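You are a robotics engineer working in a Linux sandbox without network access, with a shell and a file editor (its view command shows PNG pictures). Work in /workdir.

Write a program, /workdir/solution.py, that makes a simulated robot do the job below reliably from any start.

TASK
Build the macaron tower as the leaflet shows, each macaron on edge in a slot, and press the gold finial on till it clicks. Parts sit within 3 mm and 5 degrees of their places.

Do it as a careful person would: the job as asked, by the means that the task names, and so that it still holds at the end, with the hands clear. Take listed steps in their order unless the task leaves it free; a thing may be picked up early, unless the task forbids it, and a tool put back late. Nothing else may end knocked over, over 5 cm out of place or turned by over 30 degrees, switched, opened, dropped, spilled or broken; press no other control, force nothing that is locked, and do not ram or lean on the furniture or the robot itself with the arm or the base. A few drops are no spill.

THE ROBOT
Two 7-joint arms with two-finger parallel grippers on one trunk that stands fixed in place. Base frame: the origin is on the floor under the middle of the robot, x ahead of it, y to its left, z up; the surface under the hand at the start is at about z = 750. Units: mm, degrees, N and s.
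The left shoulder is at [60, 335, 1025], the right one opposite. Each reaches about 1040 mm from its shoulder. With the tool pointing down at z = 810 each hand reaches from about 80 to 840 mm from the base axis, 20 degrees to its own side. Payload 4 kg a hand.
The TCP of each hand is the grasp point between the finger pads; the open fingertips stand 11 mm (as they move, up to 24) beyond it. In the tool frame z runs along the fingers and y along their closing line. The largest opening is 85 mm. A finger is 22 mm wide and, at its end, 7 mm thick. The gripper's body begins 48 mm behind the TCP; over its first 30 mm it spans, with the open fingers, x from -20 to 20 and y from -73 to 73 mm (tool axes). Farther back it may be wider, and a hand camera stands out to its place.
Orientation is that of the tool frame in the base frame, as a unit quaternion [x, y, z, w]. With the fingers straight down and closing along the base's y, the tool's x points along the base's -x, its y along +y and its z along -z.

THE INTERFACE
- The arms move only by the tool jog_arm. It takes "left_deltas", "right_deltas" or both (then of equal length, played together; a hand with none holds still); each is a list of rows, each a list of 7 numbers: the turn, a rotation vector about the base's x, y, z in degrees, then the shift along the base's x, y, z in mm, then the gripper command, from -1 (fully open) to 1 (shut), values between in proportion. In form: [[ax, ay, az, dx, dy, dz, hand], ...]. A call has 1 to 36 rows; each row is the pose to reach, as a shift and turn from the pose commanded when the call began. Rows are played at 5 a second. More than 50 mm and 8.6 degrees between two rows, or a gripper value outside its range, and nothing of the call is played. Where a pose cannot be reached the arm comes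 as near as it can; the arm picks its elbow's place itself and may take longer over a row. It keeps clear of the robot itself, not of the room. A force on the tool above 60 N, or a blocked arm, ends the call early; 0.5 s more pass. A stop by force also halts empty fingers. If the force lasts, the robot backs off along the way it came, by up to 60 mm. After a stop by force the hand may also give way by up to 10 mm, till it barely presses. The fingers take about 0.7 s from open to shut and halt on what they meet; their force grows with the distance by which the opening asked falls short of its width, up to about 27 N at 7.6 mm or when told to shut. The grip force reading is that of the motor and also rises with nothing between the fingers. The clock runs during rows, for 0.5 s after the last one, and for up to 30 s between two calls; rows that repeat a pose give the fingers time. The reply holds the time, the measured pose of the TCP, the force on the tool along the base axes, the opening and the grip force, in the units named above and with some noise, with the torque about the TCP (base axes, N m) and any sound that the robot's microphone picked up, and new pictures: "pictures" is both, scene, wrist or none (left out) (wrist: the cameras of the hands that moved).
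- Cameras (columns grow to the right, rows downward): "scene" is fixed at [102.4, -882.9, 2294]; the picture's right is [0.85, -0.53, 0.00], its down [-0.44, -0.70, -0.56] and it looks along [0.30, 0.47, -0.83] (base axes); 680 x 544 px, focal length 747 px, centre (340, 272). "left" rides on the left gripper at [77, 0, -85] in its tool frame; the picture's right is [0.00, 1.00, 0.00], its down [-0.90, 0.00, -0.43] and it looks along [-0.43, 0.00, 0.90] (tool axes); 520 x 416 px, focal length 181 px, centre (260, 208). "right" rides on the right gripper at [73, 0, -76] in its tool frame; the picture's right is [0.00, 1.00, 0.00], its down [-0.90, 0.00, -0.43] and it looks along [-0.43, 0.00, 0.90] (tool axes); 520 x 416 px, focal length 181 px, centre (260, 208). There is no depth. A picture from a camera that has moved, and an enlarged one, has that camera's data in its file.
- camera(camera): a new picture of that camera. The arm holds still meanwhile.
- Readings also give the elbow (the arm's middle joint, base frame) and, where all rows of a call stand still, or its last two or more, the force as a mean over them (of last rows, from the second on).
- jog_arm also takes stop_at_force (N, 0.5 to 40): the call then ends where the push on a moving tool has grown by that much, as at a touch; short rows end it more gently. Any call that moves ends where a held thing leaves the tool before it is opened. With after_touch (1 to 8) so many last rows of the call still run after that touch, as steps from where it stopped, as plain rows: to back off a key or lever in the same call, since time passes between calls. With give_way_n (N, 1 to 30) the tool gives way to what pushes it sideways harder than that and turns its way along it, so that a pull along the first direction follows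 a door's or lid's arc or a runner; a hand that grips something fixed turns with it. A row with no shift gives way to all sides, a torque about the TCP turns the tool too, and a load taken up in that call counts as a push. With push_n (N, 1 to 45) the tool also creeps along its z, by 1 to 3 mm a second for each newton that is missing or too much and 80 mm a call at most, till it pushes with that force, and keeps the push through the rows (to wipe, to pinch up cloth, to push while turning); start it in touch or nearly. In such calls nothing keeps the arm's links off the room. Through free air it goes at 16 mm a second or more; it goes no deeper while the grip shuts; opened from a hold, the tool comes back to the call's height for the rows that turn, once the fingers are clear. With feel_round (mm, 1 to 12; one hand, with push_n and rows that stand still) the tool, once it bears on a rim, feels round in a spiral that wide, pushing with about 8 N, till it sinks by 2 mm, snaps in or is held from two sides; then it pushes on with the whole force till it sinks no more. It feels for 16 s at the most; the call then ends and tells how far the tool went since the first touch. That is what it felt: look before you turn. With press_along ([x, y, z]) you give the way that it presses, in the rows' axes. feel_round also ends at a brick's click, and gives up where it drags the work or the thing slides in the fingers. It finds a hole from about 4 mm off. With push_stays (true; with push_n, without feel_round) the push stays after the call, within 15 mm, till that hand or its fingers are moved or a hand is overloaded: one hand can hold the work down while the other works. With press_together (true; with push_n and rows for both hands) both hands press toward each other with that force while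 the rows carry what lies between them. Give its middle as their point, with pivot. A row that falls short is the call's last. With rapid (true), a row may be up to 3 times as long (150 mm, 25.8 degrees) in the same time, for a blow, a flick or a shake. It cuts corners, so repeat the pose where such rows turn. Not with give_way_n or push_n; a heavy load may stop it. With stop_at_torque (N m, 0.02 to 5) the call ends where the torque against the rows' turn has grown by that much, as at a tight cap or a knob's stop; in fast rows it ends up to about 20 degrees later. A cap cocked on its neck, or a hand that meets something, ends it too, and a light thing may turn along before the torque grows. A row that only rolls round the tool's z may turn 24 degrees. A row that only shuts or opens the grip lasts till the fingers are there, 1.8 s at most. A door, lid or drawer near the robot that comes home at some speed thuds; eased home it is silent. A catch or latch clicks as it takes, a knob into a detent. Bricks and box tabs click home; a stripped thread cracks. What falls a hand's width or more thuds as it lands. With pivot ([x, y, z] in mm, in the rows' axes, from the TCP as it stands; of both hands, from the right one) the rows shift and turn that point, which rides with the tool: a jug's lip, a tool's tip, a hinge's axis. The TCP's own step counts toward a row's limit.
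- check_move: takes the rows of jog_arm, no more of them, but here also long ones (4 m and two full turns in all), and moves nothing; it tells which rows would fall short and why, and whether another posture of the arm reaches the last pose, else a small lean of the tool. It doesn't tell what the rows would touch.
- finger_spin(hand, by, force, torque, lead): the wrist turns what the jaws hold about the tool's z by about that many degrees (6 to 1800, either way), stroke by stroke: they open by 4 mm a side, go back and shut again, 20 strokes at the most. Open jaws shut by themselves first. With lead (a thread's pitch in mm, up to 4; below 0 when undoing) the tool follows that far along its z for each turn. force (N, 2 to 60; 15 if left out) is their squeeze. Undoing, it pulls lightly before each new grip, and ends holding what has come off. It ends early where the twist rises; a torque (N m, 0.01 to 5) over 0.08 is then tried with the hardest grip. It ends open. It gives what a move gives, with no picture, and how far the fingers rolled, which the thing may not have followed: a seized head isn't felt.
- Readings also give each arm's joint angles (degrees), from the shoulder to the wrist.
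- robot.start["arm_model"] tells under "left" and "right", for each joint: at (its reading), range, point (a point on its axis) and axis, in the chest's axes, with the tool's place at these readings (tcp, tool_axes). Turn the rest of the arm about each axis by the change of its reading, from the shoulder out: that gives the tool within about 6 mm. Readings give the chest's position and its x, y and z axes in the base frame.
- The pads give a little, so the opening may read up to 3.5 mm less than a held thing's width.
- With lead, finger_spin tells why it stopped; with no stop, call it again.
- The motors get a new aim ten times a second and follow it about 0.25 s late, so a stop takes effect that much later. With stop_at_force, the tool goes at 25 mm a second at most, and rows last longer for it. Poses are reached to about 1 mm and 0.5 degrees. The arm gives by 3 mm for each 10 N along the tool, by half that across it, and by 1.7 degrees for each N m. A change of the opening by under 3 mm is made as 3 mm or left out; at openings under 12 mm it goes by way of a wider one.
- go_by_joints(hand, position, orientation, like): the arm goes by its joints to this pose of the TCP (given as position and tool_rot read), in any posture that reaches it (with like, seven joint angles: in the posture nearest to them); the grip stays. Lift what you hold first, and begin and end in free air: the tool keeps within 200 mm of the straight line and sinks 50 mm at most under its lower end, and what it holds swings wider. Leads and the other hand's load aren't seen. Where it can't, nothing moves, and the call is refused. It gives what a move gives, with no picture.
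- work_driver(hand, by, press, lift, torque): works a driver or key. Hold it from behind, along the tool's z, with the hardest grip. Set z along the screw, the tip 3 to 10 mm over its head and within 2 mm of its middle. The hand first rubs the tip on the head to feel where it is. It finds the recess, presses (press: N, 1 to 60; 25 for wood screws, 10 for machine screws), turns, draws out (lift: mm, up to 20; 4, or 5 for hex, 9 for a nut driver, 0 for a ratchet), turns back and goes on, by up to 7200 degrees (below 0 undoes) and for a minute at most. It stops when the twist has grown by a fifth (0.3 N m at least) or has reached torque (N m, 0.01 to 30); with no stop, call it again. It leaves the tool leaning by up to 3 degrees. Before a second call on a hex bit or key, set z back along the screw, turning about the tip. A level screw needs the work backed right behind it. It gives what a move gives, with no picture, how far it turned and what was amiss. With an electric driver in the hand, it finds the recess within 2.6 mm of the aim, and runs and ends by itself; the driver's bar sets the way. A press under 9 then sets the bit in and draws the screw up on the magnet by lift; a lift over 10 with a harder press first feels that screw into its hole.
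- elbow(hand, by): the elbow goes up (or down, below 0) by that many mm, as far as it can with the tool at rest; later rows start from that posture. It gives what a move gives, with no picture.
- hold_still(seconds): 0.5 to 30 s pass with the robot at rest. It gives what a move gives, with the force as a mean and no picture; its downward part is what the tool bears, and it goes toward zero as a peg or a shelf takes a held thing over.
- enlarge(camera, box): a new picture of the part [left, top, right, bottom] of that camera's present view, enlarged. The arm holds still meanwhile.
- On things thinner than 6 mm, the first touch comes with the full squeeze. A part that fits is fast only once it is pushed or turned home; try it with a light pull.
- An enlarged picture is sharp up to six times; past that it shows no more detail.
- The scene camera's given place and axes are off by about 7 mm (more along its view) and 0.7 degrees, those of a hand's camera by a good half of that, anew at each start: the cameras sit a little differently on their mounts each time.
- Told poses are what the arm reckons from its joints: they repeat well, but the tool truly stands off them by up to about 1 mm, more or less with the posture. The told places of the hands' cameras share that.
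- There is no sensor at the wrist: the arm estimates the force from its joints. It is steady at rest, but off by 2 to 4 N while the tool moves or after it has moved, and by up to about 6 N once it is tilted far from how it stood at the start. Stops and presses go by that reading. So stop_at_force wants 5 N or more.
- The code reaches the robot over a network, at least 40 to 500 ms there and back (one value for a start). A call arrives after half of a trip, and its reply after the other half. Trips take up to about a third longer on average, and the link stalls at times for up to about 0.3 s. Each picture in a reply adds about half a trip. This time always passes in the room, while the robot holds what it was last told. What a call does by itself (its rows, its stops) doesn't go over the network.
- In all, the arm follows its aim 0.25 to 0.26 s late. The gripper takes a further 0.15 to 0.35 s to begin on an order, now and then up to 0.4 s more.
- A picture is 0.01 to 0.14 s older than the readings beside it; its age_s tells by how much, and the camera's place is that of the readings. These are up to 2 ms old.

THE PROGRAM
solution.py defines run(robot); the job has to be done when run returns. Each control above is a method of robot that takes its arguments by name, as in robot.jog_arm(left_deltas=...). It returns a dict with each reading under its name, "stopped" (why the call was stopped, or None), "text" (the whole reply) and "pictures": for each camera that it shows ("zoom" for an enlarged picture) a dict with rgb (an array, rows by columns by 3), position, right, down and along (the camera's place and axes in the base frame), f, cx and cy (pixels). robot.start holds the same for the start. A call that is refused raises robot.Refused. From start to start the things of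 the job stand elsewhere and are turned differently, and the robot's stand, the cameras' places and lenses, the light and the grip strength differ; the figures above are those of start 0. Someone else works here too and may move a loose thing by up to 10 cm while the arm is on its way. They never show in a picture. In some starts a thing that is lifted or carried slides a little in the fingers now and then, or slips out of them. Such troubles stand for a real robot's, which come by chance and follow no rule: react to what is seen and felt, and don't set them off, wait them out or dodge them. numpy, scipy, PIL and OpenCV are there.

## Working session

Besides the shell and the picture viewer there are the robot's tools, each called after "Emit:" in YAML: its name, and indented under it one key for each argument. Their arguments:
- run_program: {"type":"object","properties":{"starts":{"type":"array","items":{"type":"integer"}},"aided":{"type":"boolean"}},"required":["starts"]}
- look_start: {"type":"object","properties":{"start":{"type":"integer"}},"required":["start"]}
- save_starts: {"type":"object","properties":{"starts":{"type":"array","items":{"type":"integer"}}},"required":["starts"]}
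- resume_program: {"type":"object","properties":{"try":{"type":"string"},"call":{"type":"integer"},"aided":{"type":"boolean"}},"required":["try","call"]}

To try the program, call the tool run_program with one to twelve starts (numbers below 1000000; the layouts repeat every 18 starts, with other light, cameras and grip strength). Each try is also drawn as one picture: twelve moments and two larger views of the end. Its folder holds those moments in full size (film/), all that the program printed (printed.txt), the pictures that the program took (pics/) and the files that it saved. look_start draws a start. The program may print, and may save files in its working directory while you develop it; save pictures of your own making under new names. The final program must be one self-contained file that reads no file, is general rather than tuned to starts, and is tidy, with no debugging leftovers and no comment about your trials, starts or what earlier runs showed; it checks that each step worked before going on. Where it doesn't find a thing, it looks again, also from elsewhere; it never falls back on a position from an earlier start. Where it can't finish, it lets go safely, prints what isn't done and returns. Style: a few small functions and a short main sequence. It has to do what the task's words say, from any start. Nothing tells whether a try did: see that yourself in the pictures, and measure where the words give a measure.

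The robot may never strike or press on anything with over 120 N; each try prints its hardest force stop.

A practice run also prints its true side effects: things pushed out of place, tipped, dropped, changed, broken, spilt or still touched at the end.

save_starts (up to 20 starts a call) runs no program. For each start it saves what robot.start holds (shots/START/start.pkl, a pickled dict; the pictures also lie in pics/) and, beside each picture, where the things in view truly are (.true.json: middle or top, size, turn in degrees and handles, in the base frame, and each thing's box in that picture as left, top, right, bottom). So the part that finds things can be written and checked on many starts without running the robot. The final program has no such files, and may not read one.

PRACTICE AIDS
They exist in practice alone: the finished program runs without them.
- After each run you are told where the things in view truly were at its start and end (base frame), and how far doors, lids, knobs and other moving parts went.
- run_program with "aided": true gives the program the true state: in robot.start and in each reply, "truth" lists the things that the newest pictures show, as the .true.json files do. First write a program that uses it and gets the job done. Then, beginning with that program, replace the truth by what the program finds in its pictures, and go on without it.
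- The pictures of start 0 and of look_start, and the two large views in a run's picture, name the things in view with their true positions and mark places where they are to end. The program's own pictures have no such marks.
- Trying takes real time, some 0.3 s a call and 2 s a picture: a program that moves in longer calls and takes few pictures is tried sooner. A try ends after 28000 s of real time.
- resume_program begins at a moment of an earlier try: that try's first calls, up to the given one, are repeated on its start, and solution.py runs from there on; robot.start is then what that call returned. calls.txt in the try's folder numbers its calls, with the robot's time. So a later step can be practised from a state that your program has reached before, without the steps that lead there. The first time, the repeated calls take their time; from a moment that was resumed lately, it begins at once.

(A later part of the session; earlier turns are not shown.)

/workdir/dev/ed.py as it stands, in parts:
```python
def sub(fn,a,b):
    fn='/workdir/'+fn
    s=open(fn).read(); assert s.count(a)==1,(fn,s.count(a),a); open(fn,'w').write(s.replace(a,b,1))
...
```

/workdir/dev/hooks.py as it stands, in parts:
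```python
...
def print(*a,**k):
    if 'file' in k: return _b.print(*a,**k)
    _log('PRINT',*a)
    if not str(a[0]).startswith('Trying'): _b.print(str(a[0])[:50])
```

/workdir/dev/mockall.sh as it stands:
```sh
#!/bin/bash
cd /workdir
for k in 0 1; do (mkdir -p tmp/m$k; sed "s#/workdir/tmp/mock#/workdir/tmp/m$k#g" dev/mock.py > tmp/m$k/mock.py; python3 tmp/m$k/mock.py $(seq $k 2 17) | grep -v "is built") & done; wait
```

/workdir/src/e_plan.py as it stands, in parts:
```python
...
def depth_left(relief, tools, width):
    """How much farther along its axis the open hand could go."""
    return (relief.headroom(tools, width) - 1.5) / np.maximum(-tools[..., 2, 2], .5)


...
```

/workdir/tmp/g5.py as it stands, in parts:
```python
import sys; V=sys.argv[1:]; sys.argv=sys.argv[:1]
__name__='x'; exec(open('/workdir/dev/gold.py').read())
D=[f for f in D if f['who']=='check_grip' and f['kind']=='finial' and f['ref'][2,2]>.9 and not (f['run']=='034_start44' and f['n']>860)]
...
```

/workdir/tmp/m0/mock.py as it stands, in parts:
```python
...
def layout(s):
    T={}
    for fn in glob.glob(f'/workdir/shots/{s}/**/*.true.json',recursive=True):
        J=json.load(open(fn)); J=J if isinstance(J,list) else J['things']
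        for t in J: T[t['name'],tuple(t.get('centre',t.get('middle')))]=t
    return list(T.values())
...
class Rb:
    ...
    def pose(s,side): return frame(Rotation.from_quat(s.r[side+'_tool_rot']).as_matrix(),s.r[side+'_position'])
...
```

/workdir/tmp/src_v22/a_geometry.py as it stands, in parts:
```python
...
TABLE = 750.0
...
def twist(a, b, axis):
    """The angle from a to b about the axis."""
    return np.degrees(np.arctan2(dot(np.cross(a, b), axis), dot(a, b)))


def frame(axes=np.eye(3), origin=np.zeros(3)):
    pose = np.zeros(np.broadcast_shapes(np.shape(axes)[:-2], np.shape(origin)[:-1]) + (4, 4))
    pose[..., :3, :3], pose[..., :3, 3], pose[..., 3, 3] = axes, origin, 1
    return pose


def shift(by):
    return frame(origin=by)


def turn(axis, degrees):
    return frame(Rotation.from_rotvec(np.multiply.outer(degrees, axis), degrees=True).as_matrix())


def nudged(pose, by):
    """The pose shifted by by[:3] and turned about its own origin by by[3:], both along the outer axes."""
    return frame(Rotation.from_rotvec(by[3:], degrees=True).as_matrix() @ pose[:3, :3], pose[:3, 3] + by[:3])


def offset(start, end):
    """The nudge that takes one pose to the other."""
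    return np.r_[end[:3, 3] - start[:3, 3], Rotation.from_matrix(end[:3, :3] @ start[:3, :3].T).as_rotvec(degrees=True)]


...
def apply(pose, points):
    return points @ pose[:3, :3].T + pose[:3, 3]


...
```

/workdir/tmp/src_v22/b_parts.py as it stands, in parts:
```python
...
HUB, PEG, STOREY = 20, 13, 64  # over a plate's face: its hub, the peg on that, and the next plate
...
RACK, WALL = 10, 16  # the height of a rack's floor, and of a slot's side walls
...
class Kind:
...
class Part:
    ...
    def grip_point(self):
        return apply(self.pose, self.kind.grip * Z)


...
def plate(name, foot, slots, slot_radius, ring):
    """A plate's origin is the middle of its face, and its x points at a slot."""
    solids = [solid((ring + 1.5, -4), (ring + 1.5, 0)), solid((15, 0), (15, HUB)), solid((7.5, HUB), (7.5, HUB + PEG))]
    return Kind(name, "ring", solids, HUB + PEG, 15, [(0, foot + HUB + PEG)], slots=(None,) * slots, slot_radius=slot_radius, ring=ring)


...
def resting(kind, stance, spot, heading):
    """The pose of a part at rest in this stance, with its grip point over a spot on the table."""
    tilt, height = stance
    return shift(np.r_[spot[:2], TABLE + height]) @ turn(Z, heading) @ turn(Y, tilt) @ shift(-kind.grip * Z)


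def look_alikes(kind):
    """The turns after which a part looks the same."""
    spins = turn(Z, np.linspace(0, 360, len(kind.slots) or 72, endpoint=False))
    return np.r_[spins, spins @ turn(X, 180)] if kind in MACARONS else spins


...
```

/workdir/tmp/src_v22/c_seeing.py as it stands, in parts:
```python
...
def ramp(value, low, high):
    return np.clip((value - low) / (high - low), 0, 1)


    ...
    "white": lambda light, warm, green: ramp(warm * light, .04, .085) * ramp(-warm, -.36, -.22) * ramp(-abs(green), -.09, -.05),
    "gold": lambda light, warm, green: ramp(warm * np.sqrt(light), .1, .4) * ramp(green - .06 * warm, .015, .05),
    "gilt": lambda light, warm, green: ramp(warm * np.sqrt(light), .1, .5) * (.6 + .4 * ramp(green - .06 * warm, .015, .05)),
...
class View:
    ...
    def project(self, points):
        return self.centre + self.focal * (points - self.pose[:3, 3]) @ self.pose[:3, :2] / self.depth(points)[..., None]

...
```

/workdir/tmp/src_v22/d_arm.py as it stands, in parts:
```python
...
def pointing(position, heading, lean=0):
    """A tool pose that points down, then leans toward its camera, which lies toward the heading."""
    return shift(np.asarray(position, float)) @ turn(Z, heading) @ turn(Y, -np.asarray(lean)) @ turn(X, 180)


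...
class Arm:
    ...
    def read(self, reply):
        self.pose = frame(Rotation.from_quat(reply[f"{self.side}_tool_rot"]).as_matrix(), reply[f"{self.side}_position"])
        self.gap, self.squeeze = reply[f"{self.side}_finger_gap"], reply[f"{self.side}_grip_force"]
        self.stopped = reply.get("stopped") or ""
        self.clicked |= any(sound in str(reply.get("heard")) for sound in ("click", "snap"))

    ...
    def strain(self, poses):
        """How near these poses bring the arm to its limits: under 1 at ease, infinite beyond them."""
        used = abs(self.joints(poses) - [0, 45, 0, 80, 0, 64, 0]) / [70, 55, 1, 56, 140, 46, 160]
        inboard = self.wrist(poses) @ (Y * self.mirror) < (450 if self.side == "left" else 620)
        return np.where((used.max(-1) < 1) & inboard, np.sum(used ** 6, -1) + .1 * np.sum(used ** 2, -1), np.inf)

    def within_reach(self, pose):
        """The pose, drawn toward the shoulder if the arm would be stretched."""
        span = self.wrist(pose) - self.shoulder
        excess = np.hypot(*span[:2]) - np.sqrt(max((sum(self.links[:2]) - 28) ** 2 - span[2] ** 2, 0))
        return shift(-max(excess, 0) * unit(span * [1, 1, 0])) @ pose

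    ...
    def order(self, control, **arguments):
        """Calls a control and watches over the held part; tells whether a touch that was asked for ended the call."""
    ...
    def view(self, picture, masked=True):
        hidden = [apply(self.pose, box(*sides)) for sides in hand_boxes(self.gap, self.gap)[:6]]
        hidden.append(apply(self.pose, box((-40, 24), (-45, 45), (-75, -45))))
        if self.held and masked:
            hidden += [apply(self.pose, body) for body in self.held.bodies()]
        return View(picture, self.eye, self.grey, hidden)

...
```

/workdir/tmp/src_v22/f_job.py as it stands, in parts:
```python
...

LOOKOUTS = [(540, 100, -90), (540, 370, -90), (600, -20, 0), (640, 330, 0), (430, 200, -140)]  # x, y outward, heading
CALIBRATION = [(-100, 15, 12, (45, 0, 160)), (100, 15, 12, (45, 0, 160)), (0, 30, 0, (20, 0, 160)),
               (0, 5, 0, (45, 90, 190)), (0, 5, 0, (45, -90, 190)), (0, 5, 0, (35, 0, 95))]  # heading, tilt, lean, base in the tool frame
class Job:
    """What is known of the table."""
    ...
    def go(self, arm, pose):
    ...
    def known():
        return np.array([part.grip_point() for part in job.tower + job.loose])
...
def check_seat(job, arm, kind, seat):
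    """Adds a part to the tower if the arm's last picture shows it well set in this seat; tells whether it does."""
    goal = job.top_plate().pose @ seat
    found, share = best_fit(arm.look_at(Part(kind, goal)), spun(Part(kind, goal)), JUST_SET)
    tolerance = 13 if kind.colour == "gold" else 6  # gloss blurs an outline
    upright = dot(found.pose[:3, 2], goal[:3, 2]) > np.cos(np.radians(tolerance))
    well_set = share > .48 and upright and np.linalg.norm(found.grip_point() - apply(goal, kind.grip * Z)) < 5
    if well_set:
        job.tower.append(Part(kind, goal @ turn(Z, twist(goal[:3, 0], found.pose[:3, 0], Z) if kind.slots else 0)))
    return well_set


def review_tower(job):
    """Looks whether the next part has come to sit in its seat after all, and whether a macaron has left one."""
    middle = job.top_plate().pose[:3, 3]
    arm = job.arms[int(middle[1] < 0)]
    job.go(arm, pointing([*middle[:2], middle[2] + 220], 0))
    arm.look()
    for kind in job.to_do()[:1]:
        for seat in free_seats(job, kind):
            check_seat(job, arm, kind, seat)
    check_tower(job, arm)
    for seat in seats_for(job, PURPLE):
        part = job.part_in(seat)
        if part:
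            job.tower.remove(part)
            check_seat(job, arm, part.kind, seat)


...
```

```bash
cd /workdir; cp -r src tmp/src_v22b; awk 'length>120{print FILENAME":"FNR":"$0}' src/*.py | cut -c5-
```

```text
b_parts.py:6:SLOT_WALLS = [sides for way in (1, -1) for sides in [((-14, 14), (15 * way, 18.5 * way), (0, WALL)), ((18 * way, 21 * way), (-14, 14), (0, 12))]]
b_parts.py:45:    return Kind(name, "ring", solids, HUB + PEG, 15, [(0, foot + HUB + PEG)], slots=(None,) * slots, slot_radius=slot_radius, ring=ring)
b_parts.py:82:    """Boxes in the tool frame that the hand fills between two openings: six for the fingers, then body, camera and wrist."""
b_parts.py:86:    return boxes + [((-62, 45), (-60, 60), (-130, -62)), ((50, 108), (-25, 25), (-130, -68)), ((-52, 90), (-55, 55), (-200, -130))]
c_seeing.py:12:# How much a pixel looks like each thing, from its brightness and its red-blue and green-magenta tints (the table: 1, 0, 0).
c_seeing.py:16:    "white": lambda light, warm, green: ramp(warm * light, .04, .085) * ramp(-warm, -.36, -.22) * ramp(-abs(green), -.09, -.05),
c_seeing.py:18:    "gilt": lambda light, warm, green: ramp(warm * np.sqrt(light), .1, .5) * (.6 + .4 * ramp(green - .06 * warm, .015, .05)),
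c_seeing.py:41:        return self.centre + self.focal * (points - self.pose[:3, 3]) @ self.pose[:3, :2] / self.depth(points)[..., None]
c_seeing.py:200:    """The best fit of a part at rest; or, where that is poor and aslant is set, of one that lies on top of something."""
c_seeing.py:205:        other_plate = tumbled.kind.slots and tumbled.pose[2, 2] > np.cos(np.radians(3))  # fits as well, at another height
c_seeing.py:206:        if better > max(share + .15, .6) and TABLE + 8 < tumbled.grip_point()[2] < TABLE + 220 and in_view and not other_plate:
d_arm.py:27:        self.pose = frame(Rotation.from_quat(reply[f"{self.side}_tool_rot"]).as_matrix(), reply[f"{self.side}_position"])
d_arm.py:50:                         twist(hinge, knuckle, forearm), twist(forearm, tool, knuckle), twist(knuckle, -closing, tool)], -1)
d_arm.py:74:        rows = [[*way[3:] * share, *way[:3] * share, 1 - 2 * self.opening / 85] for share in [*np.arange(1, count + 1) / count, 1]]
d_arm.py:112:        self.order(self.robot.jog_arm, **{f"{self.side}_deltas": [[0] * 6 + [1 - 2 * self.opening / 85]] * rows}, **options)
d_arm.py:134:        """Makes sure that the held part is still there and measures how it sits; tells whether that is much as before."""
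e_plan.py:3:SLACK, DEEPEST = 14, 10  # how much wider than a part the fingers open, and how far at most they reach past its grip point
e_plan.py:34:        """How far the hand, opening from this width, could sink from each pose before it or its load touches something."""
e_plan.py:58:    """Ways to take a part, the better sort first: tool poses in its frame, with the fingertips at its axis, and the width."""
e_plan.py:62:    for turns, middle, width in [endwise, across] if kind in MACARONS else [across] if kind.slots else [across, endwise]:
e_plan.py:72:    return arm.strain(tools) + .3 * arm.strain(shift(60 * Z) @ tools) + np.where(lean < steepest, (lean / 65) ** 2, np.inf)
e_plan.py:92:            depth = np.minimum(depths[way], depth_left(relief, shift(part.kind.drop * Z) @ goals[goal] @ ways[way], width))
e_plan.py:101:    """Stops by which this arm carries its part to the pose straight and low, so that a slip does least harm; or none."""
e_plan.py:106:        halfway = arm.pose_at((arm.joints(start) + arm.joints(end)) / 2)  # for when the wrist must turn the long way round
e_plan.py:108:            way = np.array([nudged(a, share * offset(a, b)) for a, b in zip(stops, stops[1:]) for share in np.linspace(0, 1, 30)])
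f_job.py:5:               (0, 5, 0, (45, 90, 190)), (0, 5, 0, (45, -90, 190)), (0, 5, 0, (35, 0, 95))]  # heading, tilt, lean, base in the tool frame
f_job.py:67:    """How high above the table a part stands that shows at this point: on a plate of the tower, in a rack, or not at all."""
f_job.py:71:    in_rack = any(cv2.pointPolygonTest(np.float32(outline[:, :2]), tuple(point[:2]), True) > -15 for outline in job.racks)
f_job.py:100:            apart = np.linalg.norm(wide.project(known()) - wide.project(point), axis=1) * wide.depth(known()) / wide.focal
f_job.py:108:    """Finds the loose parts afresh. If the first lookouts don't show them all, it searches from more, and for tumbled ones too."""
f_job.py:158:        sights.append((view, view.pose, shift(middle) @ turn(Z, twist(X, found.pose[:3, 0], Z)), [column[matched[0][:, 2] == 0] for column in matched]))
f_job.py:177:    """Where parts of this kind belong, in the frame of the top plate. The tiers' first slots line up with the base's."""
f_job.py:243:    return np.vstack([resting(kind, stance, spot, heading) @ look_alikes(kind)[::1 if kind.slots else 2] for heading in range(120, 241, 20)])
f_job.py:379:        if went_in and (kind is not FINIAL or arm.check_grip()):  # the ball may turn in the fingers and slide past the peg
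```

```bash
cd /workdir; cat > tmp/e.py <<'EOF'
import sys; sys.path.insert(0,'/workdir/dev')
from ed import *
B,C,D,E,F=['src/'+n for n in('b_parts.py','c_seeing.py','d_arm.py','e_plan.py','f_job.py')]
sub(B,'''SLOT_WALLS = [sides for way in (1, -1) for sides in [((-14, 14), (15 * way, 18.5 * way), (0, WALL)), ((18 * way, 21 * way), (-14, 14), (0, 12))]]''',
'''SLOT_WALLS = [((-14, 14), (15, 18.5), (0, WALL)), ((-14, 14), (-15, -18.5), (0, WALL)),
              ((18, 21), (-14, 14), (0, 12)), ((-18, -21), (-14, 14), (0, 12))]''')
sub(B,'''    return Kind(name, "ring", solids, HUB + PEG, 15, [(0, foot + HUB + PEG)], slots=(None,) * slots, slot_radius=slot_radius, ring=ring)''',
'''    return Kind(name, "ring", solids, HUB + PEG, 15, [(0, foot + HUB + PEG)],
                slots=(None,) * slots, slot_radius=slot_radius, ring=ring)''')
sub(B,'''"""Boxes in the tool frame that the hand fills between two openings: six for the fingers, then body, camera and wrist."""''',
'''"""Boxes in the tool frame that the hand fills between two openings; the first six are the fingers'."""''')
sub(B,'''    return boxes + [((-62, 45), (-60, 60), (-130, -62)), ((50, 108), (-25, 25), (-130, -68)), ((-52, 90), (-55, 55), (-200, -130))]''',
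'''    body, camera = ((-62, 45), (-60, 60), (-130, -62)), ((50, 108), (-25, 25), (-130, -68))
    wrist = (-52, 90), (-55, 55), (-200, -130)
    return boxes + [body, camera, wrist]''')
sub(C,'''# How much a pixel looks like each thing, from its brightness and its red-blue and green-magenta tints (the table: 1, 0, 0).''',
'''def yellowness(warm, green):
    return ramp(green - .06 * warm, .015, .05)


# How much a pixel looks like each thing, by its brightness and its red-blue and green-magenta tints (table: 1, 0, 0).''')
sub(C,'''    "white": lambda light, warm, green: ramp(warm * light, .04, .085) * ramp(-warm, -.36, -.22) * ramp(-abs(green), -.09, -.05),''',
'''    "white": lambda light, warm, green: (ramp(warm * light, .04, .085) * ramp(-warm, -.36, -.22)
                                         * ramp(-abs(green), -.09, -.05)),''')
sub(C,'''.1, .4) * ramp(green - .06 * warm, .015, .05),''','''.1, .4) * yellowness(warm, green),''')
sub(C,'''(.6 + .4 * ramp(green - .06 * warm, .015, .05)),''','''(.6 + .4 * yellowness(warm, green)),''')
sub(C,'''        return self.centre + self.focal * (points - self.pose[:3, 3]) @ self.pose[:3, :2] / self.depth(points)[..., None]''',
'''        sideways = (points - self.pose[:3, 3]) @ self.pose[:3, :2]
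        return self.centre + self.focal * sideways / self.depth(points)[..., None]''')
sub(C,'''"""The best fit of a part at rest; or, where that is poor and aslant is set, of one that lies on top of something."""''',
'''"""The best fit of a part at rest; or, where that is poor and aslant is set, of one that lies on something."""''')
sub(C,'''        other_plate = tumbled.kind.slots and tumbled.pose[2, 2] > np.cos(np.radians(3))  # fits as well, at another height
        if better > max(share + .15, .6) and TABLE + 8 < tumbled.grip_point()[2] < TABLE + 220 and in_view and not other_plate:''',
'''        at_hand = TABLE + 8 < tumbled.grip_point()[2] < TABLE + 220
        other_plate = tumbled.kind.slots and tumbled.pose[2, 2] > np.cos(np.radians(3))  # fits too, at another height
        if better > max(share + .15, .6) and at_hand and in_view and not other_plate:''')
sub(D,'''        self.pose = frame(Rotation.from_quat(reply[f"{self.side}_tool_rot"]).as_matrix(), reply[f"{self.side}_position"])''',
'''        axes = Rotation.from_quat(reply[f"{self.side}_tool_rot"]).as_matrix()
        self.pose = frame(axes, reply[f"{self.side}_position"])''')
sub(D,'''                         twist(hinge, knuckle, forearm), twist(forearm, tool, knuckle), twist(knuckle, -closing, tool)], -1)''',
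'''                         twist(hinge, knuckle, forearm), twist(forearm, tool, knuckle),
                         twist(knuckle, -closing, tool)], -1)''')
sub(D,'''        rows = [[*way[3:] * share, *way[:3] * share, 1 - 2 * self.opening / 85] for share in [*np.arange(1, count + 1) / count, 1]]
        return self.order(self.robot.jog_arm, **{f"{self.side}_deltas": np.array(rows).tolist()}, **options)
''','''        return self.play([share * way for share in [*np.arange(1, count + 1) / count, 1]], **options)

    def play(self, nudges, **options):
        rows = np.array([[*by[3:], *by[:3], 1 - 2 * self.opening / 85] for by in nudges])
        return self.order(self.robot.jog_arm, **{f"{self.side}_deltas": rows.tolist()}, **options)
''')
sub(D,'''        self.order(self.robot.jog_arm, **{f"{self.side}_deltas": [[0] * 6 + [1 - 2 * self.opening / 85]] * rows}, **options)''',
'''        self.play(np.zeros((rows, 6)), **options)''')
sub(D,'''"""Makes sure that the held part is still there and measures how it sits; tells whether that is much as before."""''',
'''"""Makes sure that the held part is still there and measures how it sits; tells whether much as before."""''')
sub(E,'''SLACK, DEEPEST = 14, 10  # how much wider than a part the fingers open, and how far at most they reach past its grip point''',
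'''SLACK = 14  # how much wider than a part the fingers open
DEEPEST = 10  # how far at most they reach past its grip point''')
sub(E,'''"""How far the hand, opening from this width, could sink from each pose before it or its load touches something."""''',
'''"""How far the hand, opening from this width, could sink from each pose before it or its load touches."""''')
sub(E,'''"""Ways to take a part, the better sort first: tool poses in its frame, with the fingertips at its axis, and the width."""''',
'''"""Ways to take a part, the better sort first: tool poses in its frame (fingertips at its axis), and the width."""''')
sub(E,'''    for turns, middle, width in [endwise, across] if kind in MACARONS else [across] if kind.slots else [across, endwise]:''',
'''    sorts = [endwise, across] if kind in MACARONS else [across] if kind.slots else [across, endwise]
    for turns, middle, width in sorts:''')
sub(E,'''    return arm.strain(tools) + .3 * arm.strain(shift(60 * Z) @ tools) + np.where(lean < steepest, (lean / 65) ** 2, np.inf)''',
'''    strain = arm.strain(tools) + .3 * arm.strain(shift(60 * Z) @ tools)
    return strain + np.where(lean < steepest, (lean / 65) ** 2, np.inf)''')
sub(E,'''            depth = np.minimum(depths[way], depth_left(relief, shift(part.kind.drop * Z) @ goals[goal] @ ways[way], width))''',
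'''            releases = shift(part.kind.drop * Z) @ goals[goal] @ ways[way]
            depth = np.minimum(depths[way], depth_left(relief, releases, width))''')
sub(E,'''"""Stops by which this arm carries its part to the pose straight and low, so that a slip does least harm; or none."""''',
'''"""Stops by which the arm carries its part to the pose straight and low, where a slip does least harm; or none."""''')
sub(E,'''  # for when the wrist must turn the long way round''','''  # the wrist may have to turn the long way''')
sub(E,'''            way = np.array([nudged(a, share * offset(a, b)) for a, b in zip(stops, stops[1:]) for share in np.linspace(0, 1, 30)])''',
'''            way = np.array([nudged(a, share * offset(a, b))
                            for a, b in zip(stops, stops[1:]) for share in np.linspace(0, 1, 30)])''')
sub(F,'''LOOKOUTS = [(540, 100, -90), (540, 370, -90), (600, -20, 0), (640, 330, 0), (430, 200, -140)]  # x, y outward, heading
CALIBRATION''','''# x, y toward the arm's own side, heading
LOOKOUTS = [(540, 100, -90), (540, 370, -90), (600, -20, 0), (640, 330, 0), (430, 200, -140)]
# heading, tilt, lean, the base's place in the tool frame
CALIBRATION''')
sub(F,'''  # heading, tilt, lean, base in the tool frame''','')
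sub(F,'''"""How high above the table a part stands that shows at this point: on a plate of the tower, in a rack, or not at all."""''',
'''"""How high above the table a part stands that shows at this point: on the tower, in a rack, or not at all."""''')
sub(F,'''    in_rack = any(cv2.pointPolygonTest(np.float32(outline[:, :2]), tuple(point[:2]), True) > -15 for outline in job.racks)''',
'''    in_rack = any(cv2.pointPolygonTest(np.float32(rack[:, :2]), tuple(point[:2]), True) > -15 for rack in job.racks)''')
sub(F,'''            apart = np.linalg.norm(wide.project(known()) - wide.project(point), axis=1) * wide.depth(known()) / wide.focal
''','''            pixels_apart = np.linalg.norm(wide.project(known()) - wide.project(point), axis=1)
            apart = pixels_apart * wide.depth(known()) / wide.focal
''')
sub(F,'''"""Finds the loose parts afresh. If the first lookouts don't show them all, it searches from more, and for tumbled ones too."""''',
'''"""Finds the loose parts afresh. While some are missing, it searches from more lookouts and for tumbled ones."""''')
sub(F,'''        sights.append((view, view.pose, shift(middle) @ turn(Z, twist(X, found.pose[:3, 0], Z)), [column[matched[0][:, 2] == 0] for column in matched]))''',
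'''        on_ring = [column[matched[0][:, 2] == 0] for column in matched]
        sights.append((view, view.pose, shift(middle) @ turn(Z, twist(X, found.pose[:3, 0], Z)), on_ring))''')
sub(F,'''"""Where parts of this kind belong, in the frame of the top plate. The tiers' first slots line up with the base's."""''',
'''"""Where parts of this kind belong, in the top plate's frame. The tiers' first slots line up with the base's."""''')
sub(F,'''    return np.vstack([resting(kind, stance, spot, heading) @ look_alikes(kind)[::1 if kind.slots else 2] for heading in range(120, 241, 20)])''',
'''    spins = look_alikes(kind)[::1 if kind.slots else 2]
    return np.vstack([resting(kind, stance, spot, heading) @ spins for heading in range(120, 241, 20)])''')
sub(F,'''  # the ball may turn in the fingers and slide past the peg''','''  # its ball may turn and let it slide past the peg''')
# the review
sub(F,'''    well_set = share > .48 and upright and np.linalg.norm(found.grip_point() - apply(goal, kind.grip * Z)) < 5
''','''    clear = share > (.75 if kind.slots else .48)  # the ring of the plate below looks much like a tier's
    well_set = clear and upright and np.linalg.norm(found.grip_point() - apply(goal, kind.grip * Z)) < 5
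''')
sub(F,'''    job.go(arm, pointing([*middle[:2], middle[2] + 220], 0))''','''    job.go(arm, pointing(middle + 220 * Z, -90 * arm.mirror[1]))''')
EOF
python3 tmp/e.py && awk 'length>120{print FILENAME":"FNR": "length}' src/*.py; dev/build.sh; cat dev/mock.py | head -60
```

```text
1253 solution.py
"""flow test: python3 dev/mock.py starts... ; uses solution.py (with hooks)"""
import sys,os,glob,json,pickle
import numpy as np
os.makedirs('/workdir/tmp/mock',exist_ok=True); os.chdir('/workdir/tmp/mock')
G={}; exec(compile(open('/workdir/solution.py').read(),'solution.py','exec'),G); globals().update({k:v for k,v in G.items() if not k.startswith('__') and k!='print'})
def layout(s):
    T={}
    for fn in glob.glob(f'/workdir/shots/{s}/**/*.true.json',recursive=True):
        J=json.load(open(fn)); J=J if isinstance(J,list) else J['things']
        for t in J: T[t['name'],tuple(t.get('centre',t.get('middle')))]=t
    return list(T.values())
KN={'tower base':BASE,'large tier':LARGE,'small tier':SMALL,'tower column':COLUMN,'tower finial':FINIAL,'purple macaron':PURPLE,'teal macaron':TEAL,'white macaron':WHITE}
class Rb:
    class Refused(Exception): pass
    def __init__(s,n):
        s.start=pickle.load(open(f'/workdir/shots/{n}/start.pkl','rb')); s.r={k:v for k,v in s.start.items() if k not in('pictures','arm_model')}; s.r['stopped']=None; s.r['truth']=layout(n)
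        s.cam={}
        for side in('left','right'):
            p=s.start['pictures'][side]; s.cam[side]=inverse(s.pose(side))@frame(np.c_[p['right'],p['down'],p['along']],p['position'])
    def pose(s,side): return frame(Rotation.from_quat(s.r[side+'_tool_rot']).as_matrix(),s.r[side+'_position'])
    def put(s,side,T): s.r[side+'_position']=list(T[:3,3]); s.r[side+'_tool_rot']=list(Rotation.from_matrix(T[:3,:3]).as_quat())
    def go_by_joints(s,hand,position,orientation,like): s.put(hand,frame(Rotation.from_quat(orientation).as_matrix(),position)); return dict(s.r)
    def jog_arm(s,left_deltas=None,right_deltas=None,**k):
        side='left' if left_deltas else 'right'; rows=np.array(left_deltas or right_deltas); assert len(rows)<=36 and abs(rows[:,6]).max()<=1
        d=np.diff(np.r_[np.zeros((1,7)),rows],axis=0); assert np.linalg.norm(d[:,:3],axis=1).max()<8.6 and np.linalg.norm(d[:,3:6],axis=1).max()<50
        row=rows[-1]; T=nudged(s.pose(side),np.r_[row[3:6],row[:3]]); o=(1-row[6])*42.5
        if o==0 and k.get('stop_at_force')==8: T[2,3]+=9
        s.put(side,T)
        w={6:15,17:26,22:31,25.3:26,39.3:40,49:58,44:53}.get(round(o,1)); s.r[side+'_finger_gap']=w or o; s.r[side+'_grip_force']=6 if w else 0
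        return dict(s.r,**({'heard':'snap'} if k.get('push_n') else {}))
    def pic(s,side):
        T=s.pose(side)@s.cam[side]; return dict(s.start['pictures'][side],position=T[:3,3],right=T[:3,0],down=T[:3,1],along=T[:3,2])
    def camera(s,camera): return dict(s.r,pictures={camera:s.pic(camera)})
    def enlarge(s,camera,box): assert 0<=box[0]<box[2]<=520 and 0<=box[1]<box[3]<=416,box; return dict(s.r,pictures={'zoom':s.pic(camera)})
    def hold_still(s,seconds): return dict(s.r)
for n in map(int,sys.argv[1:]):
    if os.path.exists('log.txt'): os.remove('log.txt')
    parts=[];racks=[]
    for t in layout(n):
        k=KN.get(t['name']); c=np.array(t['centre'],float)
        if k is BASE: base=Part(BASE,min(resting(BASE,BASE.stances[0],c,t['yaw']-90)@look_alikes(BASE),key=lambda p:p[0,0]))
        elif k in MACARONS: parts.append(Part(k,resting(k,(90,30),c,t['yaw']+90))); racks.append(apply(shift(c*[1,1,0]+760*Z)@turn(Z,t['yaw']),box((-38,38),(-32,32),(0,0))))
        elif k: parts.append(Part(k,resting(k,k.stances[0],c,t['yaw']-90)))
    if n==13: parts=[p for p in parts if p.kind is not FINIAL]+[Part(FINIAL,resting(FINIAL,FINIAL.stances[1],np.array([886,-363]),-88))]
    for k in (WHITE,FINIAL):
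        while sum(p.kind is k for p in parts)<LEAFLET.count(k):
            spot=Relief([base]+parts,racks,[]).free_spot(60); parts.append(Part(k,resting(k,k.stances[1],spot,n*50.)))
    def cal(job,arm): arm.grey=np.ones(3,np.float32); return base
    def stock(job,arm,a): job.loose=parts; job.racks=racks
    G['calibrate']=cal; G['take_stock']=stock; G['_fit']=lambda v,k,p,s,a=None:(p,.9)
    G['run'](Rb(n)); L=open('log.txt').read()
    print(n,'calls',G['_S']['n'],'picks',L.count('CHOOSE'),'troubles',L.count('TROUBLE'),L[L.find('Traceback'):][-600:] if 'Traceback' in L else ''); G['_S']['n']=0; G['_S']['fits']=[]
```

```bash
cd /workdir; cat > tmp/chk.py <<'EOF'
import sys; sys.argv=sys.argv[:1]
exec(open('/workdir/dev/mock.py').read())
for n in range(18):
    r=Rb(n); job=Job(r); t=[t for t in layout(n) if t['name']=='tower base'][0]; out=[]
    for z in (764,842,906):
        middle=np.r_[t['centre'][:2],z]; arm=job.arms[int(middle[1]<0)]
        p=arm.within_reach(pointing(middle+220*Z,-90*arm.mirror[1])); cam=apply(p,np.array([77,0,-85]))
        out.append(f"{float(arm.strain(p)):.1f} off {np.linalg.norm(cam[:2]-middle[:2]):.0f}")
    print(n,t['centre'][:2],out)
EOF
python3 tmp/chk.py; time dev/mockall.sh
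```

```text
0 [640.0, -13.0] ['0.6 off 74', '0.8 off 68', '1.3 off 83']
1 [510.0, -61.0] ['0.1 off 77', '0.1 off 77', '0.3 off 77']
2 [690.0, 49.0] ['0.6 off 70', '0.8 off 82', '1.3 off 109']
3 [625.0, -61.0] ['0.2 off 77', '0.8 off 74', '1.3 off 72']
4 [574.0, -3.0] ['0.1 off 77', '0.6 off 77', '1.3 off 65']
5 [649.0, 0.0] ['0.6 off 69', '0.8 off 70', '1.3 off 91']
6 [654.0, 44.0] ['0.6 off 75', '0.8 off 70', '1.3 off 86']
7 [612.0, -49.0] ['0.1 off 77', '0.8 off 76', '1.3 off 69']
8 [701.0, 37.0] ['0.6 off 72', '0.8 off 90', '1.3 off 120']
9 [595.0, -15.0] ['0.2 off 77', '0.8 off 75', '1.3 off 67']
10 [722.0, 45.0] ['0.6 off 79', '0.8 off 102', '1.3 off 135']
11 [696.0, 36.0] ['0.6 off 71', '0.8 off 87', '1.3 off 116']
12 [662.0, -8.0] ['0.6 off 68', '0.8 off 74', '1.3 off 98']
13 [723.0, 44.0] ['0.6 off 80', '0.8 off 103', '1.3 off 136']
14 [689.0, 98.0] ['0.6 off 73', '0.8 off 77', '1.3 off 99']
15 [604.0, -4.0] ['0.3 off 77', '0.8 off 70', '1.3 off 69']
16 [634.0, 98.0] ['0.1 off 77', '0.8 off 76', '1.3 off 73']
17 [620.0, -69.0] ['0.1 off 77', '0.8 off 76', '1.3 off 70']
1 calls 592 picks 18 troubles 0 
3 calls 608 picks 19 troubles 0 
5 calls 590 picks 18 troubles 0 
7 calls 611 picks 19 troubles 0 
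9 calls 589 picks 18 troubles 0 
11 calls 599 picks 18 troubles 0 
13 calls 618 picks 19 troubles 0 
15 calls 594 picks 18 troubles 0 
17 calls 611 picks 19 troubles 0 
0 calls 613 picks 19 troubles 0 
2 calls 610 picks 19 troubles 0 
4 calls 616 picks 19 troubles 0 
6 calls 592 picks 18 troubles 0 
8 calls 612 picks 19 troubles 0 
10 calls 599 picks 18 troubles 0 
12 calls 595 picks 18 troubles 0 
14 calls 610 picks 19 troubles 0 
16 calls 588 picks 18 troubles 0 
real	1m20.020s
user	2m34.229s
sys	0m3.254s
```

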